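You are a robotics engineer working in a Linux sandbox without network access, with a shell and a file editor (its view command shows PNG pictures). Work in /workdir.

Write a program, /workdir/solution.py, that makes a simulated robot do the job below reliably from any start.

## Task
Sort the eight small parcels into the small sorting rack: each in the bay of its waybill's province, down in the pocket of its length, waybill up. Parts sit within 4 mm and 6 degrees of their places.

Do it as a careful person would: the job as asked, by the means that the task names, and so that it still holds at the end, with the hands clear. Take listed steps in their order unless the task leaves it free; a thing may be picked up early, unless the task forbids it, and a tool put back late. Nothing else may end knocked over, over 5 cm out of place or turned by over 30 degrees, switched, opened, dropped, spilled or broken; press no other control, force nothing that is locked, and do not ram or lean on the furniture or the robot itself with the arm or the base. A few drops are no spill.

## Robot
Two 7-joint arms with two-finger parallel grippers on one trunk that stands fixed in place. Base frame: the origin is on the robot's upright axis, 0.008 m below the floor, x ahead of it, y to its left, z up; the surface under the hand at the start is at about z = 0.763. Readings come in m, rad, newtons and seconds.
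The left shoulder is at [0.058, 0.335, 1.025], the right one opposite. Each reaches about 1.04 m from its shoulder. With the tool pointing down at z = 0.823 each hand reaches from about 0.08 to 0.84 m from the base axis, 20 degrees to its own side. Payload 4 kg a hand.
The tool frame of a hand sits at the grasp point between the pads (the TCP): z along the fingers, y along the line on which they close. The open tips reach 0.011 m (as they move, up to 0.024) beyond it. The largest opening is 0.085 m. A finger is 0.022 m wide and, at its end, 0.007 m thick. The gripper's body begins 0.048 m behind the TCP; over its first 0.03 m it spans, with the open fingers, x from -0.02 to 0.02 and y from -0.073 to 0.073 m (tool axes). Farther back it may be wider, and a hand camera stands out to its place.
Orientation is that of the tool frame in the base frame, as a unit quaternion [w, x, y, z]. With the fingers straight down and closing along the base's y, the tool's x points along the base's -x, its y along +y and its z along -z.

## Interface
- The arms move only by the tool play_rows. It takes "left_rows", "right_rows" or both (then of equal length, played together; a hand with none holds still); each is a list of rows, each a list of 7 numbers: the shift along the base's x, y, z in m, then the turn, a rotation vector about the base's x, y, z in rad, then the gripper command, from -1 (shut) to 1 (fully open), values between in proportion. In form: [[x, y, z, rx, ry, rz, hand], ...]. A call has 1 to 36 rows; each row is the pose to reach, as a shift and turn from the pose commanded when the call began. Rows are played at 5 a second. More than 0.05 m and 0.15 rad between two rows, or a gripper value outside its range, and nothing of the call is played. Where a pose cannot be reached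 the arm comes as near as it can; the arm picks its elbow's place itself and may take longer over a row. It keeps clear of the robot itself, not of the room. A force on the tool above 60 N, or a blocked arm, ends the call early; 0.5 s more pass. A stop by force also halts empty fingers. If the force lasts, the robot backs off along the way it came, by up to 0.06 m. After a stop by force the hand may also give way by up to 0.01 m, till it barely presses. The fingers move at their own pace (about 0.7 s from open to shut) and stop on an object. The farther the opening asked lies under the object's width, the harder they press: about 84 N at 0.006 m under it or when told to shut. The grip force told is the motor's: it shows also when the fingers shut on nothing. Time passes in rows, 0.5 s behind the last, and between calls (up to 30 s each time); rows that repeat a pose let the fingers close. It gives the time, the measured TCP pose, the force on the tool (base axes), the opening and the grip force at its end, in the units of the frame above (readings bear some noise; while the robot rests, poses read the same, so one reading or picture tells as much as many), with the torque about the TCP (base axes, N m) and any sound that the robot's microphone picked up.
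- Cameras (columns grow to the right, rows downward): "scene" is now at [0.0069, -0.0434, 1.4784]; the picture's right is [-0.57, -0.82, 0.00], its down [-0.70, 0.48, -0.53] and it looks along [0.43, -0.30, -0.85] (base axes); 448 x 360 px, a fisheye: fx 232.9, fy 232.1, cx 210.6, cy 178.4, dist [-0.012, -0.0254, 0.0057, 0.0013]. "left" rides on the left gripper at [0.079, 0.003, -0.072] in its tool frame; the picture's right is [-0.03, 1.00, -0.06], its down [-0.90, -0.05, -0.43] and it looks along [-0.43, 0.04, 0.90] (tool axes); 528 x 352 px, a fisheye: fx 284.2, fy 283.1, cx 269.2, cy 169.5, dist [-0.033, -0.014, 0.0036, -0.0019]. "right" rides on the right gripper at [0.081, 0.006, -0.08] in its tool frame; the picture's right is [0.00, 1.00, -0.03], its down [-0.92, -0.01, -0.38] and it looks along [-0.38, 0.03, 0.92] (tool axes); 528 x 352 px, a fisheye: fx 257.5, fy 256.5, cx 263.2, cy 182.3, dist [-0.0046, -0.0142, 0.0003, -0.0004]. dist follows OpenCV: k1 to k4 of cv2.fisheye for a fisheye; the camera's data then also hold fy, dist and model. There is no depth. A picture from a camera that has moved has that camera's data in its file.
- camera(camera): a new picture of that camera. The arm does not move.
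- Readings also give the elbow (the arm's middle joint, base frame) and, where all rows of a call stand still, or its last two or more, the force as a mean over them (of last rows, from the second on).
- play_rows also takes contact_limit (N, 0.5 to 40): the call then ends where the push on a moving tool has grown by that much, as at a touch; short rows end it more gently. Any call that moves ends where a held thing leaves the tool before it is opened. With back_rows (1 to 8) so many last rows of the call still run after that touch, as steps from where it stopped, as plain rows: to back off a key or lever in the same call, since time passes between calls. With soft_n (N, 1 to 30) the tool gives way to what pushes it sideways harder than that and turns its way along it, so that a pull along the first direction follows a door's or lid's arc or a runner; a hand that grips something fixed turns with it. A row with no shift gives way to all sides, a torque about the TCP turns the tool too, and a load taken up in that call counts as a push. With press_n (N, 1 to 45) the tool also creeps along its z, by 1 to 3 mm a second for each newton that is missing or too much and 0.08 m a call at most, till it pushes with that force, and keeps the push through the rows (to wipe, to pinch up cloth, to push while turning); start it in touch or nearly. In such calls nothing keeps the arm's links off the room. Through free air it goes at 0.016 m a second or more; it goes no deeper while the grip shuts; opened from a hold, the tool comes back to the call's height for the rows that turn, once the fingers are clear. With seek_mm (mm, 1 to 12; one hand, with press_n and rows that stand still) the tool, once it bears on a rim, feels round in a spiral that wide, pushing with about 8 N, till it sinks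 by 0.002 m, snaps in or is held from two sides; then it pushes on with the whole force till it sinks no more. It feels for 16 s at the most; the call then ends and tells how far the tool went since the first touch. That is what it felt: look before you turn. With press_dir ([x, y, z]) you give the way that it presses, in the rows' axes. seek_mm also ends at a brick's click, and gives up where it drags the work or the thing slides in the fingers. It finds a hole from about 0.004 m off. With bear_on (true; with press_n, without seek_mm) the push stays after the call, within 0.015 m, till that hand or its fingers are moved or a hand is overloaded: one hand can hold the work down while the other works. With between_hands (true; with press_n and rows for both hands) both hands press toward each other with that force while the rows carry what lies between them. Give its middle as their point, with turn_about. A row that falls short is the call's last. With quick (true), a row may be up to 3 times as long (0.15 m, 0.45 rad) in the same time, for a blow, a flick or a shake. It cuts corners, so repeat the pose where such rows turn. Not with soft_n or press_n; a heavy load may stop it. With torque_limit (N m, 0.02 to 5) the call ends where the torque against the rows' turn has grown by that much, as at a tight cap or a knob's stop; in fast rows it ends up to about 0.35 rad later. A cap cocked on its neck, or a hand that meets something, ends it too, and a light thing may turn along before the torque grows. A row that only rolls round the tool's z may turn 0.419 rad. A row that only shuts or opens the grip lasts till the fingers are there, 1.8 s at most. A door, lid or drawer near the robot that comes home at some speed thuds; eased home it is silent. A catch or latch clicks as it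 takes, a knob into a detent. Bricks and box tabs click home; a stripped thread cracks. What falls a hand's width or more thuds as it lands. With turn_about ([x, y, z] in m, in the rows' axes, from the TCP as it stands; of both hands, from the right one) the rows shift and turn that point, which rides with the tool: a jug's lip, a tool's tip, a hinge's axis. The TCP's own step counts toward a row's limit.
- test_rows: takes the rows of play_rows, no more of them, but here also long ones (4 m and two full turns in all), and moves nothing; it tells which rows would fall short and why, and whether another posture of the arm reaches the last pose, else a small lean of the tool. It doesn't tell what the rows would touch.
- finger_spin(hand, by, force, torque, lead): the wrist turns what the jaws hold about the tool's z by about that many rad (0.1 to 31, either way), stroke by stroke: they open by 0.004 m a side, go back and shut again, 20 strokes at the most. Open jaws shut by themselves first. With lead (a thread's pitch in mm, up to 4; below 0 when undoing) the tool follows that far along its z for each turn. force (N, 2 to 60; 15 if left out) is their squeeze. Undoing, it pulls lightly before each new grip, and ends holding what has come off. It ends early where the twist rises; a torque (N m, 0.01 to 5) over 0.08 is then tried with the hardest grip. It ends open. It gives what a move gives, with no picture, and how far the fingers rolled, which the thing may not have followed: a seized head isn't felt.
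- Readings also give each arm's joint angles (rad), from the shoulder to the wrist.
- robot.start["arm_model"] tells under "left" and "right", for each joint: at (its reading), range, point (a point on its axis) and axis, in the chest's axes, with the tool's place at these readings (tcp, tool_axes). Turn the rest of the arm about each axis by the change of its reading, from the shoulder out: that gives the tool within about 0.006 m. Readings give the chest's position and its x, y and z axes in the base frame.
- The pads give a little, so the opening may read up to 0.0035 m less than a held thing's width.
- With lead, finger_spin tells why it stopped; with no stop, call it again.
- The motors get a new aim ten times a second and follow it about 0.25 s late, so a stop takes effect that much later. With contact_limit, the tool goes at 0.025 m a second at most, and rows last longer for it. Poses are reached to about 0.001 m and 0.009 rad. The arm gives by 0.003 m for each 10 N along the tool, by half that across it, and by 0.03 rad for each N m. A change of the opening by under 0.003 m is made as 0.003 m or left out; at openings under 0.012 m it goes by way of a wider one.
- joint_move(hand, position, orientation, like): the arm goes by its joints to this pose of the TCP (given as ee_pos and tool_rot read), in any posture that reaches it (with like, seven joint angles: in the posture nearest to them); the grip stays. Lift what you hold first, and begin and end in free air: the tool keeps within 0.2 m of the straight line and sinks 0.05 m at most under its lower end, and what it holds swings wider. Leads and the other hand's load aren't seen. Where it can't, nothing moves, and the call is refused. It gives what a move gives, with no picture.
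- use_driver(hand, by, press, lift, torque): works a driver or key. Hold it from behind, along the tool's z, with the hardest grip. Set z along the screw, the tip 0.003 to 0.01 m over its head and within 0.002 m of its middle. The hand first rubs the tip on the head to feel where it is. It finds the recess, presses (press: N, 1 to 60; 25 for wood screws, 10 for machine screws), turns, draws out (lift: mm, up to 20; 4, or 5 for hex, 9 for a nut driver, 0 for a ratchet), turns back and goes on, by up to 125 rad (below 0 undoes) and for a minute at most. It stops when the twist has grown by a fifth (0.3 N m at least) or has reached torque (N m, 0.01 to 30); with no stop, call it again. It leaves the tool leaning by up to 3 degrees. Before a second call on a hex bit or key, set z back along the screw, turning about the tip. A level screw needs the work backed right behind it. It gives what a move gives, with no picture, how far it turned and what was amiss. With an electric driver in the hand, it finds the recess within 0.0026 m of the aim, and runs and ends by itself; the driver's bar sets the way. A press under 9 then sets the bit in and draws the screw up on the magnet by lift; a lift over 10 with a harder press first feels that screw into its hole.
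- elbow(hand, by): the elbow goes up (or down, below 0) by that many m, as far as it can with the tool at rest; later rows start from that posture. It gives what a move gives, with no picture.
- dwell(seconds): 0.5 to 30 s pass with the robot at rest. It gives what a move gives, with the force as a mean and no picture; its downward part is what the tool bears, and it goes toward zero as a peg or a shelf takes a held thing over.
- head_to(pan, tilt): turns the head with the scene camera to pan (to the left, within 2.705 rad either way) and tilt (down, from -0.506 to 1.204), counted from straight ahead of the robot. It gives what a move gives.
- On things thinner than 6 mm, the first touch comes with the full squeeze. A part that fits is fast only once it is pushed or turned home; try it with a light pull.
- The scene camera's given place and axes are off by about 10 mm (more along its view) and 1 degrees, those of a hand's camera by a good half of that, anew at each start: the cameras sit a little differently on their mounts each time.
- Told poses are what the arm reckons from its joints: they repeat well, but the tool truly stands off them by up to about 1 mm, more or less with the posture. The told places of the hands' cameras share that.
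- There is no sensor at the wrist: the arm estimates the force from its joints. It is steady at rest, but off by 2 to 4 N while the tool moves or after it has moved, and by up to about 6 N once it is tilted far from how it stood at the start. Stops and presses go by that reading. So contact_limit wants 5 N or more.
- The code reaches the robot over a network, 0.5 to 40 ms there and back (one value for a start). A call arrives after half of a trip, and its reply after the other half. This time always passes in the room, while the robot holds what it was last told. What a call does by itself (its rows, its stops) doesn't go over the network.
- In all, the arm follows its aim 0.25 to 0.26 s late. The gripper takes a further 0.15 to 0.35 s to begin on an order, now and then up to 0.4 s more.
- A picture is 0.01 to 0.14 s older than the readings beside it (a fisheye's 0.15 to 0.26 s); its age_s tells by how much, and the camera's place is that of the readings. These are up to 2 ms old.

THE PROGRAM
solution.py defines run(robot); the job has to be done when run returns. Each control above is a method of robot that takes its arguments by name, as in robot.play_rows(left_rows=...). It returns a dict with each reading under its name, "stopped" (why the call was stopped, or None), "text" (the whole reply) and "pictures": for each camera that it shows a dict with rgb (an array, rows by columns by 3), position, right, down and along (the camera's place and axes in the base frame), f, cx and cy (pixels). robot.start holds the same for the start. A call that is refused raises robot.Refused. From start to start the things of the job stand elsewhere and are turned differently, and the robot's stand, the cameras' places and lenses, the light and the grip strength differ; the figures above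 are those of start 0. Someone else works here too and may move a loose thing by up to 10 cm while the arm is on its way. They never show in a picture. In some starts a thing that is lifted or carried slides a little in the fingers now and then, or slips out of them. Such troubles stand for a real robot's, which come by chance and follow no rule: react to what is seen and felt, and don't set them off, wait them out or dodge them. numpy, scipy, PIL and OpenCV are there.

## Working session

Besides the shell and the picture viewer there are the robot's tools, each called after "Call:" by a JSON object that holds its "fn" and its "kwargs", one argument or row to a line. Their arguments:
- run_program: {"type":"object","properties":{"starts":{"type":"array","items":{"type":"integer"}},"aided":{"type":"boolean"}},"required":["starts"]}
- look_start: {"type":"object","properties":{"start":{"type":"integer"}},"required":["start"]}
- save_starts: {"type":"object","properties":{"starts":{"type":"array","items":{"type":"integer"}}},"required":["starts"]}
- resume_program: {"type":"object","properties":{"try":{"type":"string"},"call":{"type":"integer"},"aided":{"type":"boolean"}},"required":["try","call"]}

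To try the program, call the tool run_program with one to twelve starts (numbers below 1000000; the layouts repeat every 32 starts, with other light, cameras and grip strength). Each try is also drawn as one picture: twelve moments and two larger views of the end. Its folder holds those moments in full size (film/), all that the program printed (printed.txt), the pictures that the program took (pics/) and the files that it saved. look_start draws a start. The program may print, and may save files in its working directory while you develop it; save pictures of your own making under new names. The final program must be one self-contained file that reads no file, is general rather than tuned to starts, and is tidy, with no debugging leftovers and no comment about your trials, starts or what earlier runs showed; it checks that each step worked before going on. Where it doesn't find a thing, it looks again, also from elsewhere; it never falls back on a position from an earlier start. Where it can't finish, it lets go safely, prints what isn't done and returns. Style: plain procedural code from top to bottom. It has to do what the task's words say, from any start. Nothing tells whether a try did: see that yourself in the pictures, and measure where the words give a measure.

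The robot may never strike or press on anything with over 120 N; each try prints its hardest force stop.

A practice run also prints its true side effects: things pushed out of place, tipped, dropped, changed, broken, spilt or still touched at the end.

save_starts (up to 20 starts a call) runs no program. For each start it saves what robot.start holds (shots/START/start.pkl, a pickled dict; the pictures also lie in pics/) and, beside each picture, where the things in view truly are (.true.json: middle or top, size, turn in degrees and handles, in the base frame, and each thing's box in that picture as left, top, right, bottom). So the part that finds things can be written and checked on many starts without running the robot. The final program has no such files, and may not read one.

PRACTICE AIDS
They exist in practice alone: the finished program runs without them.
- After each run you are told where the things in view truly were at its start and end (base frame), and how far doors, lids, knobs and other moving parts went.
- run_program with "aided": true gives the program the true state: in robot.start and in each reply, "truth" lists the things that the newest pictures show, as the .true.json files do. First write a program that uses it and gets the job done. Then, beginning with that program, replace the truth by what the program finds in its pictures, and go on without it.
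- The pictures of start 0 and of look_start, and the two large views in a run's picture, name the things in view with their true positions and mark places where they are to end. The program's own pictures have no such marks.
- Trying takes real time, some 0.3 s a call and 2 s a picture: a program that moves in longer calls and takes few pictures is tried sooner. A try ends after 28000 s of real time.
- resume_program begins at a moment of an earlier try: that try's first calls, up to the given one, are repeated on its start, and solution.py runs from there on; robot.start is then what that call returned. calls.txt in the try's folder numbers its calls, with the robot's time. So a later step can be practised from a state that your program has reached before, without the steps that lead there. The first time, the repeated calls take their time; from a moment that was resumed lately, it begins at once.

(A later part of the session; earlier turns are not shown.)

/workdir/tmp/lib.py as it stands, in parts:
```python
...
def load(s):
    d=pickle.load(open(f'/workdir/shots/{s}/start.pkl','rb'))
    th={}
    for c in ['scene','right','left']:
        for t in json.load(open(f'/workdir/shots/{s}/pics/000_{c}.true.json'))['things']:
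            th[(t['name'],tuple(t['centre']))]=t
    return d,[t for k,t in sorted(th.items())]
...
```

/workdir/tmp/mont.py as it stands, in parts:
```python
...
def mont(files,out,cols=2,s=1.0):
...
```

```bash
cd /workdir && cat src/b_see.py
```

```text
# ---------------------------------------------------------------- pictures

def blur(image, sigma):
    return cv2.GaussianBlur(image, (0, 0), sigma)


def sample(image, pixels):
    pixels = pixels.astype(np.float32)
    return cv2.remap(image, pixels[..., 0], pixels[..., 1], cv2.INTER_LINEAR)


def told_camera(picture):
    axes = np.column_stack([picture["right"], picture["down"], picture["along"]])
    return frame(picture["position"], Rotation.from_matrix(axes).as_rotvec())


def camera_pose(job, view):
    error = job["mount_error"][view["hand"]]
    return view["told"] @ frame(error[:3], error[3:])


def to_pixels(view, points):
    """The fisheye's picture of points that are given in the camera's own frame."""
    lens = view["lens"]
    radius = np.maximum(norm(points[..., :2]), 1e-9)
    angle = np.minimum(np.arctan2(radius, points[..., 2]), 1.3)
    bent = angle * np.polyval([*lens["dist"][::-1], 1], angle ** 2)
    return points[..., :2] * (bent / radius)[..., None] * [lens["f"], lens["fy"]] + [lens["cx"], lens["cy"]]


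def project(job, view, points):
    return to_pixels(view, local(camera_pose(job, view), points))


def masked(job, view, mask, bodies, margin):
    """The mask without what the given bodies (sets of points) cover in the picture."""
    mask = mask.copy()
    for points in bodies:
        outline = cv2.convexHull(project(job, view, points).astype(np.int32))
        cv2.fillConvexPoly(mask, outline, 0)
        cv2.polylines(mask, [outline], True, 0, 2 * margin)
    return mask


def make_view(job, hand, picture, tool, opening):
    """Prepare a picture. The ratio of blue to red (tint) tells the materials apart in light and in shade."""
    rgb = np.asarray(picture["rgb"], np.float32)
    smooth = blur(rgb, 0.6)
    view = {"hand": hand, "lens": picture, "told": told_camera(picture), "tool": tool, "rgb": smooth,
            "grey": rgb.mean(2), "tint": np.log((smooth[..., 2] + 4) / (smooth[..., 0] + 4))}
    lit = np.zeros(rgb.shape[:2], np.float32)
    bright = cv2.findNonZero((blur(view["grey"], 1) > 12).astype(np.uint8))
    if bright is not None:
        cv2.fillConvexPoly(lit, cv2.convexHull(bright), 1)
    fingers = [apply(tool, box_points(low, high, (3, 2, 3))) for low, high in hand_parts(opening)]
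    view["clear"] = masked(job, view, cv2.erode(lit, np.ones((9, 9))), fingers, 3)
    return view


# ---------------------------------------------------------------- the rack

def first_hits(origin, rays):
    """The distance and the material of what each ray meets first on the rack."""
    inverse = 1 / np.where(abs(rays) < 1e-9, 1e-9, rays)[:, None]
    a, b = (RACK_LOWS - origin) * inverse, (RACK_HIGHS - origin) * inverse
    enter, leave = np.minimum(a, b).max(2), np.maximum(a, b).min(2)
    enter[(enter >= leave) | (enter <= 0)] = 9.0
    part, distance = enter.argmin(1), enter.min(1)
    material = np.where(distance < 9.0, RACK_MATERIALS[part], TABLE)
    flank = origin[2] + distance * rays[:, 2] < RACK_HIGHS[part, 2] - 1e-5
    return distance, np.where((material == PLATE) & flank, OTHER, material)


def visible_edges(job, view):
    """The edge points of walls and name plates that should show, with normals toward the wall or the plate."""
    origin = local(job["rack"], camera_pose(job, view)[:3, 3]) / job["scale"]
    rays = unit(EDGE_POINTS - origin)
    across = unit(np.cross(rays, EDGE_DIRECTIONS))
    (near_a, a), (near_b, b), (_, wide_a), (_, wide_b) = [
        first_hits(origin, rays + angle * across) for angle in (2e-4, -2e-4, 0.008, -0.008)]
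    wall = (np.maximum(a, b) == BLUE) & (np.minimum(a, b) == BODY)
    keep = (wall | (np.maximum(a, b) == PLATE)) & (a != b) & (a == wide_a) & (b == wide_b)
    keep &= abs(np.minimum(near_a, near_b) - norm(EDGE_POINTS - origin)) < 0.002
    pixels, ahead, inside = [project(job, view, apply(job["rack"], job["scale"] * (EDGE_POINTS + 1e-4 * step)))
                             for step in (0, EDGE_DIRECTIONS, across * np.sign(a - b)[:, None])]
    normals = unit(ahead - pixels)[:, ::-1] * [1, -1]
    normals *= np.sign(((inside - pixels) * normals).sum(1))[:, None]
    parcels = [parcel_points(job, kind, pose, (5, 3, 2)) for kind, pose in job["parcels"].items()]
    keep &= sample(masked(job, view, view["clear"], parcels, 3), pixels[None])[0] > 0.99
    return EDGE_POINTS[keep], pixels[keep], normals[keep], wall[keep]


def edge_strength(view, pixels, normals, wall):
    """The step across each edge at the given pixels (edges x places x 2); about 1 for a clear edge."""
    across, along = normals[:, None], normals[:, None, ::-1] * [1.5, -1.5]
    steps = [sum(sample(image, pixels + slide * along + 0.6 * across)
                 - sample(image, pixels + slide * along - 0.6 * across) for slide in (-1, 0, 1))
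             for image in (view["tint"], view["grey"])]
    return np.where(wall[:, None], steps[0] / 0.3, steps[1] / 30)


def match_edges(job, view, radius, slide=0):
    """Find the rack's edges within radius pixels, after sliding them as a whole by up to slide pixels."""
    points, pixels, normals, wall = visible_edges(job, view)
    if len(points) < 10:
        return {"view": view, "points": points[:0], "pixels": pixels[:0], "normals": normals[:0], "expected": 0}
    if slide:
        shifts = grid(slide + 1, slide + 1, 2)[..., :2].reshape(-1, 2)
        strength = edge_strength(view, pixels[::2, None] + shifts, normals[::2], wall[::2])
        pixels = pixels + shifts[np.clip(strength, -1, 1).sum(0).argmax()]
    steps = np.arange(-radius - 0.5, radius + 0.6, 0.5)
    strength = edge_strength(view, pixels[:, None] + steps[:, None] * normals[:, None], normals, wall)
    best = strength[:, 1:-1].argmax(1) + 1
    before, peak, after = [strength[np.arange(len(best)), best + step] for step in (-1, 0, 1)]
    found = (peak >= before) & (peak >= after) & (peak > 0.45)
    distance = steps[best] + 0.25 * (before - after) / np.minimum(before - 2 * peak + after, -1e-6)
    return {"view": view, "points": points[found], "pixels": (pixels + distance[:, None] * normals)[found],
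            "normals": normals[found], "expected": len(points)}


def edge_errors(job, matches):
    return np.concatenate([
        ((project(job, match["view"], apply(job["rack"], job["scale"] * match["points"])) - match["pixels"])
         * match["normals"]).sum(1) for match in matches])


def adjusted(job, change):
    """The job with its rack (x, y, z, heading, scale) and both cameras' mounts (6 numbers each) changed."""
    errors = {hand: job["mount_error"][hand] + part for hand, part in zip(HANDS, change[5:].reshape(2, 6))}
    return dict(job, rack=moved(job["rack"], change[:3], UP * change[3]), scale=job["scale"] + change[4],
                mount_error=errors)


def fit_rack(job, views, rack_doubt, mount_doubt=(0, 0), radii=(5, 3, 2), slide=0):
    """Fit rack and mounts to the views, each as far as it is in doubt; only the last view may need to slide.

    Gives the fitted job, the share of the last view's edges that agree with it, and how many those are.
    """
    doubt = np.r_[rack_doubt, np.tile(np.repeat(mount_doubt, 3), 2)]
    basis = np.diag(doubt)[doubt > 0]
    state = np.zeros(len(basis))
    for stage, radius in enumerate(radii):
        fitted = adjusted(job, state @ basis)
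        matches = [match_edges(fitted, view, min(radius, 3)) for view in views[:-1]]
        matches.append(match_edges(fitted, views[-1], radius, 0 if stage else slide))
        errors = edge_errors(fitted, matches)
        slopes = np.column_stack([(edge_errors(adjusted(job, state @ basis + 1e-3 * row), matches) - errors) / 1e-3
                                  for row in basis])
        step = np.zeros(len(basis))
        for _ in range(8):
            weights = 0.5 / (1 + ((errors + slopes @ step) * 3 / radius) ** 2)
            step = -np.linalg.solve(slopes.T * weights @ slopes + np.eye(len(basis)),
                                    slopes.T @ (weights * errors) + state)
        state += step
    fitted = adjusted(job, state @ basis)
    agreeing = int((abs(edge_errors(fitted, matches[-1:])) < 1.3).sum())
    return fitted, agreeing / max(matches[-1]["expected"], 1), agreeing


def guess_rack(job, view):
    """Search the table for the pattern of the blue pocket walls; gives the likeliest poses with their scales."""
    pitch, size, patch = 0.003, 300, 125
    walls = np.minimum(cv2.morphologyEx(blur(view["tint"], 0.8), cv2.MORPH_TOPHAT, np.ones((13, 13))), 0.35)
    walls *= view["clear"] * (view["tint"] > -0.3)
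    camera, table = camera_pose(job, view), job["rack"][2, 3]
    middle = camera[:3, 3] + camera[:3, 2] * (table - camera[2, 3]) / camera[2, 2]
    guesses = []
    for angle in np.radians(np.arange(-60, 61, 3)):
        plane = apply(frame(middle, UP * angle), grid(size, size, pitch))
        levels = [blur(sample(walls, project(job, view, plane + UP * (floor + RIM / 2))), 1) for _, floor in ROWS]
        for scale in np.arange(0.88, 1.13, 0.03):
            score = 0
            for row, level in enumerate(levels):
                pattern = np.zeros((patch, patch), np.float32)
                for bay, length in itertools.product((2 * row, 2 * row + 1), PARCEL_LENGTH):
                    half = np.array([PARCEL_LENGTH[length], PARCEL_WIDTH]) / 2 + POCKET_PLAY + WALL / 2
                    corners = patch // 2 - (pocket_middle(bay, length)[:2] + [half, -half]) * scale / pitch
                    cv2.rectangle(pattern, *np.rint(corners[:, ::-1]).astype(int).tolist(), 1)
                score = score + cv2.matchTemplate(level, blur(pattern, 1) - blur(pattern, 4), cv2.TM_CCORR)
            _, peak, _, (column, line) = cv2.minMaxLoc(score)
            guesses.append((peak, frame(plane[line + patch // 2, column + patch // 2], UP * angle), scale))
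    return [guess[1:] for guess in sorted(guesses, key=lambda guess: -guess[0])[:4]]


def read_plates(job, views):
    """Read the characters on the name plates; gives each province's bay, or None if they are not clear."""
    scores = np.zeros((len(PROVINCES), len(BAYS)))
    for view, (bay, (front, middle, floor)) in itertools.product(views, enumerate(BAYS)):
        plate = grid(26, 150, 0.001) + [front + np.mean(PLATE_SPAN), middle, floor + PLATE_TOP]
        image = sample(view["grey"], project(job, view, apply(job["rack"], job["scale"] * plate)))
        for index, province in enumerate(PROVINCES):
            match = cv2.matchTemplate(blur(image, 0.6), blur(WAYBILLS[province], 0.6)[23:43], cv2.TM_CCOEFF_NORMED)
            scores[index, bay] = max(scores[index, bay], match.max() * (image.min() > 0))
    provinces, bays = linear_sum_assignment(-scores)
    return dict(zip(PROVINCES, bays)) if scores[provinces, bays].min() > 0.55 else None


# ---------------------------------------------------------------- the waybills

WAYBILL_GRID = grid(70, 42, 0.001)


def print_contrast(image, seen, sigma):
    """The print without the shading across it, scaled to length one over the pixels that are seen."""
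    fine, coarse = [blur(image * seen, s) / (blur(seen, s) + 1e-6) for s in (sigma, 3 + 2 * sigma)]
    contrast = (fine / (coarse + 1e-6))[seen > 0]
    return unit(contrast - contrast.mean())


def align_waybill(job, view, pose, province, doubt, sigmas=(2.0, 1.2, 0.7)):
    """Refine a waybill's pose on its print; doubt is for shifts and turns in its own axes. Gives pose and match."""
    from_base = np.linalg.inv(camera_pose(job, view))
    points = job["scale"] * WAYBILL_GRID
    nudges = np.diag([2e-4, 2e-4, 2e-4, 5e-3, 5e-3, 5e-3])
    stiffness = (0.01 * nudges.diagonal() / doubt) ** 2
    total, match = np.zeros(6), 0.0
    for sigma in sigmas:
        for _ in range(6):
            pixels = [to_pixels(view, apply(from_base @ pose @ frame(nudge[:3], nudge[3:]), points))
                      for nudge in (np.zeros(6), *nudges)]
            seen = np.pad(sample(view["clear"], pixels[0])[1:-1, 1:-1] > 0.99, 1).astype(np.float32)
            if seen[22:58].mean() < 0.4:
                return pose, 0.0
            wanted = print_contrast(WAYBILLS[province], seen, sigma)
            shown, *nudged = [print_contrast(sample(view["grey"], places), seen, sigma) for places in pixels]
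            match, slopes = float(shown @ wanted), np.array(nudged) - shown
            step = np.linalg.solve(slopes @ slopes.T + np.diag(stiffness),
                                   slopes @ (wanted / max(match, 0.5) - shown) - stiffness * total)
            total += step
            pose = pose @ frame(*(step @ nudges).reshape(2, 3))
            if abs(step).max() < 0.4 * sigma:
                break
    return pose, match


def paper_and_ink(rgb):
    """From a picture at 1 mm a pixel: where it is white and where it has fine dark strokes, at 2 mm a pixel."""
    paper = cv2.morphologyEx(rgb, cv2.MORPH_CLOSE, cv2.getStructuringElement(cv2.MORPH_ELLIPSE, (13, 13)))
    layers = np.sqrt(paper[..., 2]), ((paper - rgb) / np.sqrt(paper + 10))[..., 0]
    return [blur(cv2.resize(layer, None, fx=0.5, fy=0.5, interpolation=cv2.INTER_AREA), 0.8) for layer in layers]


def spot_waybills(job, view, height):
    """Rough poses of what looks like a waybill that lies about level at this height."""
    size = 320
    camera = camera_pose(job, view)
    middle = camera[:3, 3] + camera[:3, 2] * (height - camera[2, 3]) / camera[2, 2]
    pixels = project(job, view, middle + grid(2 * size, 2 * size, 0.001 * job["scale"]))
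    layers = paper_and_ink(sample(view["rgb"], pixels))
    waybill = np.pad(100 * np.mean(list(WAYBILLS.values()), 0), 1, "edge")
    paper, ink = paper_and_ink(np.dstack([np.pad(waybill, 5, constant_values=card) for card in (80, 60, 30)]))
    plane = grid(size, size, 0.002 * job["scale"])
    peaks = []
    for degrees in range(0, 360, 8):
        turn = cv2.getRotationMatrix2D(((size - 1) / 2,) * 2, -degrees, 1)
        white, strokes = [cv2.warpAffine(layer, turn, (size, size)) for layer in layers]
        score = (0.3 * cv2.matchTemplate(white, paper, cv2.TM_CCOEFF_NORMED)
                 + 0.7 * cv2.matchTemplate(strokes[2:-2, 2:-2], ink[2:-2, 2:-2], cv2.TM_CCOEFF_NORMED))
        for line, column in np.argwhere((score > 0.5) & (score == cv2.dilate(score, np.ones((15, 15))))):
            window = np.s_[line:line + paper.shape[0], column:column + paper.shape[1]]
            if strokes[window].std() > 0.3:
                pose = frame(middle, UP * np.radians(degrees)) @ frame(plane[window].mean((0, 1)))
                peaks.append((score[line, column], pose))
    spots = []
    for _, pose in sorted(peaks, key=lambda peak: -peak[0]):
        if all(norm(pose[:3, 3] - other[:3, 3]) > 0.02 for other in spots):
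            spots.append(pose)
    return spots[:14]


def read_waybill(job, view, spot, lean):
    """Try every province both ways round on a spot; gives province and pose, or None if none stands out."""
    doubt = (0.01, 0.01, 0.01, lean, lean, 0.2)
    trials = [(*align_waybill(job, view, spot @ frame(turn=UP * turn), province, doubt, (2.0,)), province)
              for province in PROVINCES for turn in (0, np.pi)]
    pose, match, _ = max(trials, key=lambda trial: trial[1])
    if match < 0.6:
        return None
    trials = sorted([(*align_waybill(job, view, pose, province, doubt, (1.2, 0.8)), province)
                     for province in PROVINCES], key=lambda trial: -trial[1])
    pose, match, province = trials[0]
    return (province, pose) if match > 0.72 and match - trials[1][1] > 0.06 else None


def length_evidence(job, view, pose):
    """For each end, the share of the top that a long parcel would have there which does show as cardboard."""
    def patch(distance, rows):
        pixels = project(job, view, apply(pose, job["scale"] * (grid(rows, 40, 0.001) + [distance, 0, 0])))
        return np.log(sample(view["rgb"], pixels)[sample(view["clear"], pixels) > 0.99] + 4)

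    paper = np.percentile(patch(0, 60), 75, axis=0)
    rims = np.vstack([patch(0.039, 2), patch(-0.039, 2)]) - paper
    if len(rims) < 20:
        return []
    card = np.median(rims[rims.mean(1) <= np.median(rims.mean(1))], axis=0)
    shares = []
    for end in (patch(0.0505, 8) - paper, patch(-0.0505, 8) - paper):
        if len(end) > 100:
            tint, light = end[:, 2] - end[:, 0], end.mean(1)
            brown = (tint < -0.25) & (tint > card[2] - card[0] - 0.4) & (light > min(card.mean(), -0.6) - 0.35)
            shares.append(np.mean(brown | (light > -0.1) & (tint < 0.04)))
    return shares
```

```bash
cd /workdir && cat solution.py | cut -c1-200 | head -220; cat tmp/motion_dev.py | head -120
```

```text
import numpy as np, pickle
from scipy.spatial.transform import Rotation as Rot
S={}
LOG=[]
def upd(r):
    for k,v in r.items():
        if k!='pictures': S[k]=v
    return r
def pose(h):
    q=S[h+'_tool_rot']
    return np.array(S[h+'_ee_pos']),Rot.from_quat([q[1],q[2],q[3],q[0]]).as_matrix()
def tool(yaw,tilt=0,roll=0):
    # yaw: direction of the tool's x (camera side); tilt: fingers lean toward the camera side
    return (Rot.from_euler('z',yaw)*Rot.from_euler('y',-tilt)*Rot.from_euler('x',np.pi+roll)).as_matrix()
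GR={'left':1.0,'right':1.0}
def move(robot,h,p,R,g=None,step=0.04,astep=0.13,**kw):
    p0,R0=pose(h)
    if g is not None: GR[h]=g
    d=np.asarray(p)-p0; w=Rot.from_matrix(R@R0.T).as_rotvec()
    n=int(max(1,np.ceil(np.linalg.norm(d)/step),np.ceil(np.linalg.norm(w)/astep)))
    n=min(n,34)
    rows=[[*map(float,d*i/n),*map(float,w*i/n),GR[h]] for i in range(1,n+1)]
    rows+=[rows[-1]]*2
    r=upd(robot.play_rows(**{h+'_rows':rows},**kw))
    p1,R1=pose(h)
    print(h,'move err',np.round((p1-p)*1000,1),np.round(np.degrees(Rot.from_matrix(R1@R.T).as_rotvec()),2),r['stopped'],S[h+'_joint angles'],'F',S[h+'_force'],S[h+'_grip_width'],S[h+'_grip_force'],'t'
    return r
def snap(robot,h,tag=''):
    r=robot.camera(camera=h)
    pic=dict(r['pictures'][h]); upd(r)
    if h!='scene': pic['tool']=pose(h); pic['grip']=S[h+'_grip_width']
    pic['hand']=h; pic['tag']=tag; pic['truth']=r.get('truth')
    LOG.append(pic)
    return r
def dump():
    pickle.dump(LOG,open('log.pkl','wb'))
def aim(h,robot,target,dist,R):
    pic=robot.start['pictures'][h]
    q=robot.start[h+'_tool_rot'];R0=Rot.from_quat([q[1],q[2],q[3],q[0]]).as_matrix();p0=np.array(robot.start[h+'_ee_pos'])
    c=R0.T@(pic['position']-p0);a=R0.T@(pic['along']-0.12*pic['down']);a/=np.linalg.norm(a)
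    return np.asarray(target)-R@(c+dist*a)
def run(robot):
    upd(robot.start)
    th=robot.start['truth']
    rack=[t for t in th if 'rack' in t['name']][0]
    c=np.array(rack['centre']); top=rack['foot_top_z'][1]
    for h,s in (('left',1),('right',-1)):
        move(robot,h,[0.45,0.4*s,1.08],tool(-s*np.pi/2))
        move(robot,h,[0.45,0.4*s,1.08],tool(0,0.3))
    for h,s in (('left',1),('right',-1)):
        R=tool(0,0.4)
        move(robot,h,aim(h,robot,[0.62,0,0.76],0.46,R),R); snap(robot,h,'over')
        for yaw,tilt,roll,dist in ((0,0.7,0.0,0.3),(0,0.35,0,0.2),(-s*1.5,0.6,0,0.27),(s*0.9,-0.05,0,0.25),(-s*2.6,0.0,0,0.27)):
            R=tool(yaw,tilt,roll)
            if abs(yaw)>2: move(robot,h,pose(h)[0],tool(-s*0.8,0.3))
            move(robot,h,aim(h,robot,c,dist,R),R); snap(robot,h,'cal')
        move(robot,h,pose(h)[0],tool(-s*1.3,0.1))
        ps=[t for t in th if 'small parcel' in t['name'] and s*(t['centre'][1]-c[1])>0]
        m=np.mean([t['centre'] for t in ps],0)
        R=tool(0,0.4)
        move(robot,h,aim(h,robot,[c[0]+0.02,c[1]+s*0.34,0.8],0.33,R),R); snap(robot,h,'tray')
        for t in ps:
            yaw=(np.radians(t['yaw']+90)+np.pi/2)%np.pi-np.pi/2
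            move(robot,h,[t['centre'][0]-0.01,t['centre'][1],t['foot_top_z'][1]+0.06],tool(yaw,0.2)); snap(robot,h,'parcel')
        R=tool(0,0.4)
        move(robot,h,aim(h,robot,m,0.26,R),R); snap(robot,h,'tray')
        move(robot,h,[0.45,0.42*s,1.08],tool(0,0.3))
    LOG.append(th)
    dump()
import numpy as np, pickle
from scipy.spatial.transform import Rotation as Rot
S={}
LOG=[]
def upd(r):
    for k,v in r.items():
        if k!='pictures': S[k]=v
    return r
def pose(h):
    q=S[h+'_tool_rot']
    return np.array(S[h+'_ee_pos']),Rot.from_quat([q[1],q[2],q[3],q[0]]).as_matrix()
def tool(yaw,tilt=0,roll=0):
    # yaw: direction of the tool's x (camera side); tilt: fingers lean toward the camera side
    return (Rot.from_euler('z',yaw)*Rot.from_euler('y',-tilt)*Rot.from_euler('x',np.pi+roll)).as_matrix()
GR={'left':1.0,'right':1.0}
def move(robot,h,p,R,g=None,step=0.04,astep=0.13,**kw):
    p0,R0=pose(h)
    if g is not None: GR[h]=g
    d=np.asarray(p)-p0; w=Rot.from_matrix(R@R0.T).as_rotvec()
    n=int(max(1,np.ceil(np.linalg.norm(d)/step),np.ceil(np.linalg.norm(w)/astep)))
    n=min(n,34)
    rows=[[*map(float,d*i/n),*map(float,w*i/n),GR[h]] for i in range(1,n+1)]
    rows+=[rows[-1]]*2
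    r=upd(robot.play_rows(**{h+'_rows':rows},**kw))
    p1,R1=pose(h)
    print(h,'move err',np.round((p1-p)*1000,1),np.round(np.degrees(Rot.from_matrix(R1@R.T).as_rotvec()),2),r['stopped'],S[h+'_joint angles'],'F',S[h+'_force'],S[h+'_grip_width'],S[h+'_grip_force'],'t',S['time_s'],list(r.get('pictures',{})))
    return r
def snap(robot,h,tag=''):
    r=robot.camera(camera=h)
    pic=dict(r['pictures'][h]); upd(r)
    if h!='scene': pic['tool']=pose(h); pic['grip']=S[h+'_grip_width']
    pic['hand']=h; pic['tag']=tag; pic['truth']=r.get('truth')
    LOG.append(pic)
    return r
def dump():
    pickle.dump(LOG,open('log.pkl','wb'))
```

```bash
cd /workdir && cat tmp/t1.py tmp/t2.py tmp/t3.py tmp/lib.py tmp/mont.py; ls runs runs/005_start0; cat runs/005_start0/calls.txt | head -20; python3 -c "
import pickle
s=pickle.load(open('shots/0/start.pkl','rb'))
print({k:(v if k not in('pictures','text') else '...') for k,v in s.items()})
"; cat shots/0/pics/000_scene.true.json | head -c 2500
```

```text
import pickle,time,sys
from sol import *
import sol
np.set_printoptions(suppress=True,linewidth=200,precision=2)
for s in (0,4,7,11,20,26):
    L=pickle.load(open(f'../runs/005_start{s}/log.pkl','rb'));th=L.pop()
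    rk=[t for t in th if 'rack' in t['name']][0]
    job=dict(rack=frame((0.6,0,0.755)),scale=1,mount_error={h:np.zeros(6) for h in HANDS},parcels={},heights={})
    def err(j): return np.r_[(j['rack'][:3,3]-[*rk['centre'][:2],rk['foot_top_z'][0]])*1e3,np.degrees(heading(j['rack']))-rk['yaw']-90,100*(j['scale']-(rk['size'][0]+rk['size'][1])/.63)]
    mv=lambda p:make_view(job,p['hand'],p,frame(p['tool'][0],Rotation.from_matrix(p['tool'][1]).as_rotvec()),p['grip'])
    t0=time.time()
    for p in [p for p in L if p['tag']=='over'][::-1]:
        v=mv(p);G=guess_rack(job,v)
        F=[fit_rack(dict(job,rack=r,scale=k),[v],(.02,.02,.01,.1,.05),radii=(5,3,2,2)) for r,k in G]
        print(s,[round(f[1],2) for f in F],err(F[0][0]),round(time.time()-t0,1))
    job=max(F,key=lambda f:f[1])[0];views=[v];sh=[]
    for p in L[1:]:
        if p['tag'] in('cal',):
            views.append(mv(p));job,a,n=fit_rack(job,views,(.01,.01,.01,.03,.03),(.006,.01),slide=30);sh.append(a)
    print('  ',np.array(sh),err(job),round(time.time()-t0,1),read_plates(job,views))
    pickle.dump(job,open(f'job{s}.pkl','wb'))
import pickle,time,sys
from sol import *
np.set_printoptions(suppress=True,linewidth=200,precision=2)
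ID={('short',42):'JIANGSU',('short',44):'ZHEJIANG',('short',46):'HENAN',('short',48):'SHANDONG',('long',36):'SHANDONG',('long',38):'JIANGSU',('long',40):'ZHEJIANG',('long',42):'HENAN'}
E={'tray':[],'parcel':[],'over':[]};LE={}
for s in (0,4,7,11,20,26):
    L=pickle.load(open(f'../runs/005_start{s}/log.pkl','rb'));th=L.pop()
    job=pickle.load(open(f'job{s}.pkl','rb'))
    mv=lambda p:make_view(job,p['hand'],p,frame(p['tool'][0],Rotation.from_matrix(p['tool'][1]).as_rotvec()),p['grip'])
    t0=time.time();o=[]
    for p in L:
        if p['tag'] not in E: continue
        v=mv(p);S=spot_waybills(job,v,job['rack'][2,3]+0.046*job['scale']);n=0
        if p['tag']=='parcel': S=[min(S,key=lambda q:norm(q[:2,3]-p['tool'][0][:2]))]
        for sp in S:
            r=read_waybill(job,v,sp,0.005)
            if not r: continue
            n+=1;prov,pose=r
            t=min([t for t in p['truth']+th if 'small parcel' in t['name']],key=lambda t:norm(pose[:2,3]-t['centre'][:2]))
            key=(t['name'].split()[0],int(round(t['size'][2]/job['scale']*500))*2)
            e=np.r_[(pose[:3,3]-[*t['centre'][:2],t['foot_top_z'][1]])*1e3,(np.degrees(heading(pose))-t['yaw']-90+180)%360-180]
            le=length_evidence(job,v,pose)
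            if ID[key]!=prov or abs(e).max()>5 or len(le)<2 or (min(le)>0.6)!=(key[0]=='long'): print('  !',s,p['tag'],key,prov,e,np.array(le))
            E[p['tag']].append(e);LE.setdefault((p['tag'],key[0]),[]).append(min(le+[1]))
        if p['tag']!='parcel' or n==0: o.append((p['tag'],len(S),n))
    print(s,o,round(time.time()-t0,1))
for k,e in E.items(): print(k,len(e),np.mean(e,0),np.std(e,0))
for k,e in LE.items(): print(k,np.sort(e)[:5] if k[1]=='long' else np.sort(e)[-5:])
import pickle,time,sys
from sol import *
from mont import mont
ims=[]
for s,ii in ((7,(11,18,23)),(20,(23,))):
    L=pickle.load(open(f'../runs/005_start{s}/log.pkl','rb'));th=L.pop()
    job=pickle.load(open(f'job{s}.pkl','rb'))
    mv=lambda p:make_view(job,p['hand'],p,frame(p['tool'][0],Rotation.from_matrix(p['tool'][1]).as_rotvec()),p['grip'])
    for i in ii:
        p=L[i];v=mv(p);S=spot_waybills(job,v,job['rack'][2,3]+0.046*job['scale'])
        im=p['rgb'][...,::-1].copy();im[v['clear']<.5,0]=120
        for n,sp in enumerate(S):
            q=project(job,v,apply(sp,WAYBILL_GRID[[0,0,-1,-1],[0,-1,-1,0]])).astype(np.int32)
            cv2.polylines(im,[q],True,(0,255,0) if read_waybill(job,v,sp,.005) else (0,0,255));cv2.putText(im,str(n),tuple(q[0]),0,.4,(0,255,255))
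        ims.append(im)
mont(ims,'a.png',2,1.2)
import json,pickle,numpy as np,cv2
def load(s):
    d=pickle.load(open(f'/workdir/shots/{s}/start.pkl','rb'))
    th={}
    for c in ['scene','right','left']:
        for t in json.load(open(f'/workdir/shots/{s}/pics/000_{c}.true.json'))['things']:
            th[(t['name'],tuple(t['centre']))]=t
    return d,[t for k,t in sorted(th.items())]
def project(pic,P):
    P=np.asarray(P,float)
    d=P-np.asarray(pic['position'])
    x=d@np.asarray(pic['right']);y=d@np.asarray(pic['down']);z=d@np.asarray(pic['along'])
    r=np.hypot(x,y)+1e-12
    t=np.arctan2(r,z);k=pic['dist'];t2=t*t
    td=t*(1+t2*(k[0]+t2*(k[1]+t2*(k[2]+t2*k[3]))))
    return np.stack([pic['cx']+pic['f']*td*x/r,pic['cy']+pic['fy']*td*y/r],-1)
def ortho(pic,c,yaw,z,w,h,res=0.001):
    # picture up = yaw direction, right = clockwise from it
    u=(np.arange(int(w/res))+.5)*res-w/2; v=(np.arange(int(h/res))+.5)*res-h/2
    U,V=np.meshgrid(u,v)
    a=np.array([np.cos(yaw),np.sin(yaw)]);r=np.array([np.sin(yaw),-np.cos(yaw)])
    P=np.dstack([c[0]+U*r[0]-V*a[0],c[1]+U*r[1]-V*a[1],np.full_like(U,z)])
    m=project(pic,P).astype(np.float32)
    return cv2.remap(np.ascontiguousarray(pic['rgb']),m[...,0],m[...,1],cv2.INTER_CUBIC)
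import cv2,sys,numpy as np
def mont(files,out,cols=2,s=1.0):
    ims=[cv2.imread(f) if isinstance(f,str) else f for f in files]
    ims=[cv2.resize(i,None,fx=s,fy=s,interpolation=cv2.INTER_CUBIC if s>1 else cv2.INTER_AREA) for i in ims]
    h=max(i.shape[0] for i in ims);w=max(i.shape[1] for i in ims)
    rows=(len(ims)+cols-1)//cols
    M=np.zeros((rows*h,cols*w,3),np.uint8)
    for k,i in enumerate(ims):
        if i.ndim==2: i=np.dstack([i]*3)
        M[k//cols*h:k//cols*h+i.shape[0],k%cols*w:k%cols*w+i.shape[1]]=i
    cv2.imwrite(out,M)
if __name__=='__main__':
    mont(sys.argv[4:],sys.argv[1],int(sys.argv[2]),float(sys.argv[3]))
runs:
003_start3
004_start0
005_start0
005_start11
005_start20
005_start26
005_start4
005_start7

runs/005_start0:
calls.txt
film
film.png
log.pkl
pics
printed.txt
solution.py
1 3.5 s play_rows
2 7.1 s play_rows
3 10.6 s play_rows
4 14.1 s play_rows
5 17.0 s play_rows
6 17.0 s camera
7 19.1 s play_rows
8 19.2 s camera
9 20.7 s play_rows
10 20.7 s camera
11 24.0 s play_rows
12 24.1 s camera
13 27.7 s play_rows
14 27.7 s camera
15 30.4 s play_rows
16 32.0 s play_rows
17 32.0 s camera
18 33.0 s play_rows
19 36.6 s play_rows
20 36.7 s camera
{'stopped': None, 'text': '...', 'time_s': 0.0, 'left_ee_pos': [0.4891, 0.2374, 1.0637], 'left_tool_rot': [0.001, 0.0, 1.0, 0.0], 'left_force': [0.0, 0.0, 0.0], 'left_ft_torque': [0.0, 0.0, 0.0], 'left_grip_width': 0.0852, 'left_grip_force': 0.1, 'left_joint angles': [-0.483, 0.555, -1.194, 1.401, 0.515, 1.52, 2.463], 'left_elbow': [0.2478, 0.4389, 1.3852], 'right_ee_pos': [0.488, -0.2387, 1.0302], 'right_tool_rot': [0.0, 0.001, 1.0, 0.0], 'right_force': [0.0, 0.0, 0.0], 'right_ft_torque': [0.0, 0.0, 0.0], 'right_grip_width': 0.0852, 'right_grip_force': 0.1, 'right_joint angles': [-0.346, 0.447, -0.841, 1.494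, 0.335, 1.351, 2.62], 'right_elbow': [0.225, -0.3971, 1.4062], 'chest position': [-0.0001, -0.0, 1.0248], 'chest axes': [[1.0, 0.0, 0.0], [0.0, 1.0, 0.0], [0.0, 0.0, 1.0]], 'head pan, tilt': [-0.604, 1.018], 'pictures': '...', 'arm_model': {'left': {'at': [-0.48346, 0.55554, -1.19346, 1.40202, 0.51417, 1.52036, 2.46266], 'range': [[-3.05433, 3.05433], [-2.19911, 2.19911], [-3.05433, 3.05433], [0.03491, 2.53073], [-3.05433, 3.05433], [-2.04204, 2.04204], [-3.05433, 3.05433]], 'point': [[0.06, 0.33, -0.1284], [0.0575, 0.3348, 0.0], [0.1528, 0.392, 0.1787], [0.2476, 0.4391, 0.3606], [0.4064, 0.304, 0.3536], [0.4886, 0.2375, 0.3484], [0.4888, 0.2374, 0.181]], 'axis': [[0.0, 0.0, -1.0], [-0.4648, 0.8854, 0.0], [0.4669, 0.2451, 0.8496], [0.5281, 0.6934, -0.4902], [0.7777, -0.6268, -0.0488], [0.6276, 0.7786, 0.0011], [0.0019, -0.0002, -1.0]], 'slides': [False, False, False, False, False, False, False], 'tcp': [0.4891, 0.2373, 0.0389], 'tool_axes': [[-1.0, -0.0004, -0.0019], [-0.0004, 1.0, -0.0002], [0.0019, -0.0002, -1.0]]}, 'right': {'at': [-0.34575, 0.44733, -0.84195, 1.49313, 0.33598, 1.35176, 2.61904], 'range': [[-3.05433, 3.05433], [-2.19911, 2.19911], [-3.05433, 3.05433], [0.03491, 2.53073], [-3.05433, 3.05433], [-2.04204, 2.04204], [-3.05433, 3.05433]], 'point': [[0.06, -0.33, -0.1284], [0.0582, -0.3351, 0.0], [0.1416, -0.3719, 0.1897], [0.2247, -0.3973, 0.3814], [0.3986, -0.2907, 0.3382], [0.4882, -0.2391, 0.3151], [0.488, -0.2388, 0.1477]], 'axis': [[0.0, 0.0, 1.0], [0.3389, 0.9408, 0.0], [-0.407, 0.1466, -0.9016], [-0.407, 0.8546, 0.3227], [-0.8469, -0.4854, 0.2174], [-0.4971, 0.8677, 0.001], [0.0005, -0.0008, 1.0]], 'slides': [False, False, False, False, False, False, False], 'tcp': [0.488, -0.2387, 0.0056], 'tool_axes': [[-1.0, 0.0023, 0.0005], [0.0023, 1.0, 0.0008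], [-0.0005, 0.0008, -1.0]]}}}
{"time_s": 0.0, "things": [{"name": "long small parcel", "centre": [0.619, 0.13, 0.788], "size": [0.056, 0.124, 0.043], "yaw": 93.0, "tilt": 0, "foot_top_z": [0.767, 0.81], "box": [71, 167, 95, 201]}, {"name": "short small parcel", "centre": [0.578, -0.559, 0.792], "size": [0.056, 0.092, 0.05], "yaw": -131.0, "tilt": 0, "foot_top_z": [0.767, 0.817], "box": [229, 99, 243, 121]}, {"name": "short small parcel", "centre": [0.761, 0.123, 0.79], "size": [0.056, 0.092, 0.045], "yaw": -140.0, "tilt": 0, "foot_top_z": [0.767, 0.812], "box": [64, 145, 87, 170]}, {"name": "long small parcel", "centre": [0.604, -0.444, 0.786], "size": [0.056, 0.124, 0.039], "yaw": 99.0, "tilt": 0, "foot_top_z": [0.767, 0.806], "box": [196, 106, 226, 131]}, {"name": "short small parcel", "centre": [0.755, -0.476, 0.793], "size": [0.056, 0.092, 0.052], "yaw": -169.0, "tilt": 0, "foot_top_z": [0.767, 0.819], "box": [190, 85, 208, 106]}, {"name": "long small parcel", "centre": [0.731, -0.57, 0.787], "size": [0.056, 0.124, 0.041], "yaw": 101.0, "tilt": 0, "foot_top_z": [0.767, 0.808], "box": [204, 82, 231, 103]}, {"name": "long small parcel", "centre": [0.761, 0.222, 0.79], "size": [0.056, 0.124, 0.045], "yaw": -102.0, "tilt": 0, "foot_top_z": [0.767, 0.812], "box": [50, 154, 65, 186]}, {"name": "short small parcel", "centre": [0.618, 0.261, 0.791], "size": [0.056, 0.092, 0.048], "yaw": -87.0, "tilt": 0, "foot_top_z": [0.767, 0.814], "box": [46, 186, 67, 215]}, {"name": "small sorting rack", "centre": [0.662, -0.158, 0.803], "size": [0.346, 0.335, 0.08], "yaw": -92.0, "tilt": 0, "foot_top_z": [0.763, 0.843], "box": [90, 94, 203, 196]}, {"name": "green post tray", "centre": [0.693, 0.175, 0.77], "size": [0.22, 0.297, 0.015], "yaw": -104.0, "tilt": 0, "foot_top_z": [0.763, 0.777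], "box": [49, 142, 99, 222]}, {"name": "grey post tray", "centre": [0.667, -0.514, 0.77], "size": [0.22, 0.297, 0.015], "yaw": -97.0, "tilt": 0, "foot_top_z": [0.763, 0.777], "box": [183, 83, 254, 137]}]}
```

View /workdir/runs/005_start0/film.png

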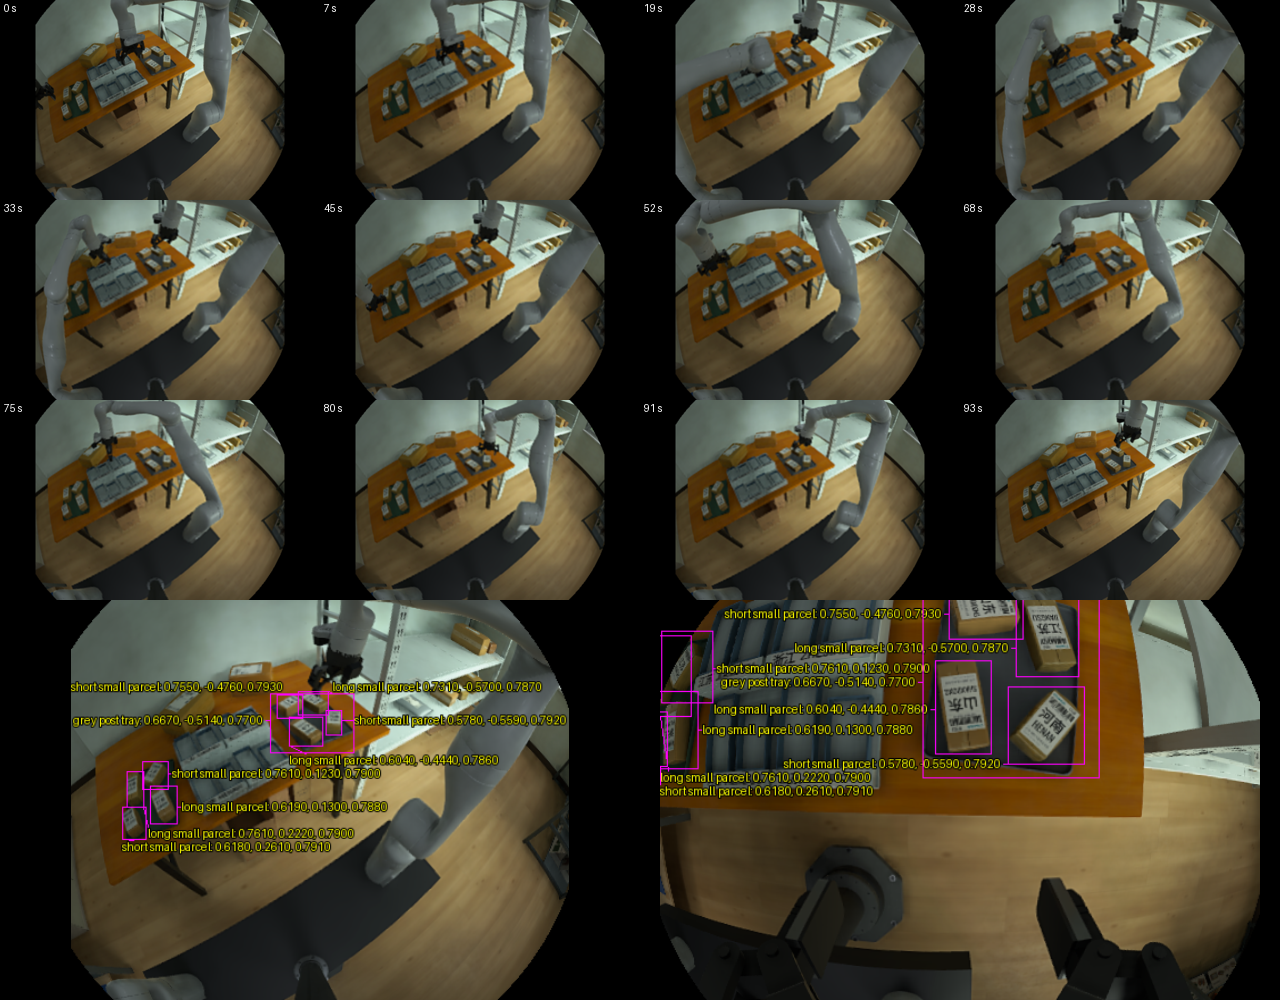

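```bash
cd /workdir && ls runs/005_start0/pics | head -60 | tr '\n' ' '; cd tmp; python3 -c "
import pickle
from mont import mont
L=pickle.load(open('../runs/005_start0/log.pkl','rb'));L.pop()
print([(i,p['tag']) for i,p in enumerate(L)])
mont([L[i]['rgb'][...,::-1].copy() for i in (0,2,3,6,7,9)],'a.png',2,1.0)
"; cat ../runs/005_start0/printed.txt | cut -c1-220 | head -40
```

```text
000_left.json 000_left.png 000_right.json 000_right.png 000_scene.json 000_scene.png 008_left.json 008_left.png 011_left.json 011_left.png 013_left.json 013_left.png 015_left.json 015_left.png 018_left.json 018_left.png 021_left.json 021_left.png 025_left.json 025_left.png 028_left.json 028_left.png 030_left.json 030_left.png 032_left.json 032_left.png 035_left.json 035_left.png 037_left.json 037_left.png 041_right.json 041_right.png 043_right.json 043_right.png 045_right.json 045_right.png 048_right.json 048_right.png 050_right.json 050_right.png 054_right.json 054_right.png 058_right.json 058_right.png 061_right.json 061_right.png 063_right.json 063_right.png 066_right.json 066_right.png 068_right.json 068_right.png 071_right.json 071_right.png [(0, 'over'), (1, 'cal'), (2, 'cal'), (3, 'cal'), (4, 'cal'), (5, 'cal'), (6, 'tray'), (7, 'parcel'), (8, 'parcel'), (9, 'parcel'), (10, 'parcel'), (11, 'tray'), (12, 'over'), (13, 'cal'), (14, 'cal'), (15, 'cal'), (16, 'cal'), (17, 'cal'), (18, 'tray'), (19, 'parcel'), (20, 'parcel'), (21, 'parcel'), (22, 'parcel'), (23, 'tray')]
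left move err [-0.2  0.1  0.6] [0.24 0.08 0.16] None [-0.785, 0.298, -0.826, 1.494, 0.222, 1.447, 1.524] F [0.0, -1.0, -1.6] 0.0852 0.0 t 3.5 []
left move err [ 0.   0.3 -0.6] [ 0.15 -0.19 -0.21] None [-0.82, 0.017, -0.59, 1.785, -0.068, 1.047, 0.264] F [-0.3, -0.2, 0.4] 0.0852 0.2 t 7.1 []
right move err [-0.2 -0.1  0.3] [ 0.08 -0.24 -0.08] None [-0.55, 0.234, -0.473, 1.51, 0.103, 1.419, 1.644] F [-0.5, -2.5, 0.8] 0.0852 0.1 t 10.6 []
right move err [ 0.1  0.1 -0.1] [ 0.11 -0.06  0.02] None [-0.532, 0.009, -0.298, 1.787, -0.079, 1.054, 0.264] F [1.5, -3.2, 1.2] 0.0852 0.1 t 14.1 []
left move err [ 0.1 -0.5 -0.2] [0.07 0.07 0.25] None [0.258, 0.501, -0.799, 1.178, 0.686, 1.381, -1.016] F [0.2, -0.2, -0.2] 0.0852 0.2 t 17.0 []
left move err [-0.1 -0.2 -0.3] [ 0.08 -0.13 -0.22] None [0.745, 0.754, -0.545, 1.326, 1.169, 1.108, -1.658] F [-0.1, 1.6, 1.0] 0.0852 0.0 t 19.1 []
left move err [0.3 0.5 0.8] [0.07 0.02 0.25] None [0.607, 1.037, -0.661, 0.817, 0.888, 1.271, -1.154] F [0.0, 0.5, 0.6] 0.0852 0.2 t 20.7 []
left move err [-0.3 -0.2 -0.9] [-0.47  0.03 -0.34] None [-0.026, 1.21, -1.379, 0.883, 0.782, 1.185, 0.724] F [1.1, -0.4, -0.4] 0.0852 0.1 t 24.0 []
left move err [ 1.9 22.1 -2.7] [ -4.07 -11.75 -33.97] None [0.607, 1.223, -0.798, 0.073, 0.744, 1.681, -0.969] F [0.6, -0.3, 0.9] 0.0852 0.1 t 27.7 []
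left move err [0.1 0.1 0.3] [ 0.1   0.15 -0.14] None [0.414, 1.082, -0.93, 0.593, 0.813, 1.368, -0.079] F [-0.4, 0.4, -0.6] 0.0852 0.1 t 30.4 []
left move err [ -3.7  39.2 -16.5] [-14.28   1.78  72.84] None [0.611, 1.234, -0.939, 0.038, 0.834, 1.669, 0.658] F [1.4, 0.3, 0.4] 0.0852 0.2 t 32.0 []
left move err [-0.7  0.6 -0.4] [-5.93 -5.24 -1.11] None [0.606, 1.23, -0.946, 0.054, 0.841, 1.665, 0.651] F [0.6, 0.2, 0.1] 0.0852 0.1 t 33.0 []
left move err [-0.3  0.2  0.8] [ 0.07 -0.04  0.25] None [-0.222, 0.494, -0.806, 1.496, 0.637, 0.995, -0.738] F [0.5, -1.2, -1.2] 0.0852 0.0 t 36.6 []
left move err [ 0.2 -0.2 -0.8] [-0.03 -0.13 -0.36] None [0.009, 0.806, -0.695, 1.461, 0.742, 0.949, -0.965] F [0.0, 1.1, 0.0] 0.0852 0.0 t 38.6 []
left move err [ 0.2 -0.4  0.5] [0.21 0.24 0.57] None [0.009, 1.175, -0.918, 0.696, 0.763, 1.323, 0.328] F [0.0, -0.3, 0.8] 0.0852 0.2 t 41.1 []
left move err [-0.2  0.5 -0.2] [-0.15 -0.07 -0.36] None [-0.134, 1.059, -0.789, 0.935, 0.742, 1.173, -0.291] F [-0.1, -0.1, 0.1] 0.0852 0.0 t 43.3 []
left move err [-0.2 -0.1  0.1] [0.01 0.1  0.34] None [-0.3, 0.75, -0.754, 1.592, 0.735, 0.883, -0.771] F [1.0, -0.9, -0.5] 0.0852 0.0 t 45.0 []
left move err [-0.1  0.4  0.3] [ 0.02 -0.26 -0.11] None [-0.199, 0.607, -0.773, 1.613, 0.808, 0.826, -0.892] F [-0.5, 1.9, 0.0] 0.0852 0.0 t 46.5 []
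left move err [ 0.  -0.3  0. ] [ 0.02  0.17 -0.11] None [-1.491, 0.145, -1.326, 1.752, 0.098, 1.061, 0.152] F [1.1, -0.4, 0.4] 0.0852 0.1 t 49.1 []
right move err [-0.1  0.  -0.5] [ 0.11 -0.04  0.02] None [0.463, 0.483, -0.595, 1.18, 0.609, 1.342, -1.051] F [1.1, -2.5, 0.1] 0.0852 0.1 t 52.2 []
right move err [ 0.1  0.  -0.1] [-0.04 -0.13  0.11] None [0.442, 0.284, -0.202, 2.117, 1.292, 0.457, -1.74] F [0.0, -1.8, 0.1] 0.0852 0.0 t 54.5 []
right move err [ 0.1 -0.   0.8] [0.09 0.13 0.13] None [0.012, 0.641, -0.611, 1.66, 0.778, 0.754, -1.0] F [0.6, -2.5, -1.0] 0.0852 0.1 t 56.2 []
right move err [-0.8 -0.1 -0.5] [ 0.13 -0.1  -0.3 ] None [-0.703, 1.194, -1.456, 1.206, 0.656, 1.29, 1.075] F [1.0, -3.6, -1.2] 0.0852 0.0 t 59.5 []
right move err [0.7 0.5 0.6] [ 0.14 -0.01  0.08] None [0.094, 0.958, -0.6, 0.7, 0.429, 1.583, -1.367] F [1.7, -2.9, 2.6] 0.0852 0.1 t 64.3 []
right move err [ 0.3 -0.7 -0.4] [-0.01 -0.06  0.13] None [-0.236, 0.876, -1.021, 1.192, 0.688, 1.136, 0.122] F [-0.4, -2.9, 1.3] 0.0852 0.0 t 68.0 []
right move err [-0.   0.6 -0.2] [ 0.11 -0.03 -0.18] None [-0.077, 1.04, -1.206, 0.787, 0.949, 1.71, 1.943] F [1.5, -2.8, 1.2] 0.0852 0.0 t 71.7 []
right move err [-0.1 -0.6  0.2] [-0.24  0.07  0.22] None [-0.14, 0.97, -1.079, 0.88, 0.754, 1.559, 0.693] F [0.8, -2.8, -0.1] 0.0852 0.0 t 74.7 []
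right move err [-0.6 -0.3  0.1] [ 0.02 -0.26 -0.11] None [-0.998, 0.562, -1.038, 1.553, 0.546, 0.911, -0.127] F [0.5, -1.0, 0.0] 0.0852 0.1 t 77.8 []
right move err [0.3 0.6 0.3] [0.27 0.08 0.06] None [-0.752, 0.714, -0.606, 1.56, 0.62, 0.867, -0.796] F [2.6, -1.6, 1.2] 0.0852 0.1 t 79.9 []
right move err [-0.4 -0.1 -0.7] [ 0.02 -0.05 -0.01] None [-0.77, 0.812, -0.888, 1.613, 0.744, 0.866, -0.188] F [-0.4, -2.6, 1.4] 0.0852 0.1 t 82.3 []
right move err [ 0.6 -0.2  0. ] [0.19 0.16 0.16] None [-0.225, 1.094, -0.36, 0.637, 0.515, 1.408, -1.389] F [1.1, -3.5, 0.9] 0.0852 0.2 t 85.6 []
right move err [-0.1  0.1 -0.2] [ 0.   -0.42 -0.27] None [-0.665, 1.096, -0.81, 0.869, 0.658, 1.197, 0.272] F [2.1, -1.5, 1.8] 0.0852 0.0 t 89.1 []
right move err [-0.2  0.6  0.4] [ 0.22 -0.04  0.05] None [-0.963, 0.621, -0.895, 1.696, 0.593, 0.689, -0.134] F [1.2, -2.1, 1.1] 0.0852 0.0 t 91.1 []
right move err [ 0.5 -0.6 -0.2] [-0.15  0.28  0.21] None [-1.491, 0.154, -1.337, 1.751, 0.113, 1.063, 0.141] F [1.0, -0.9, 0.5] 0.0852 0.0 t 93.2 []
```

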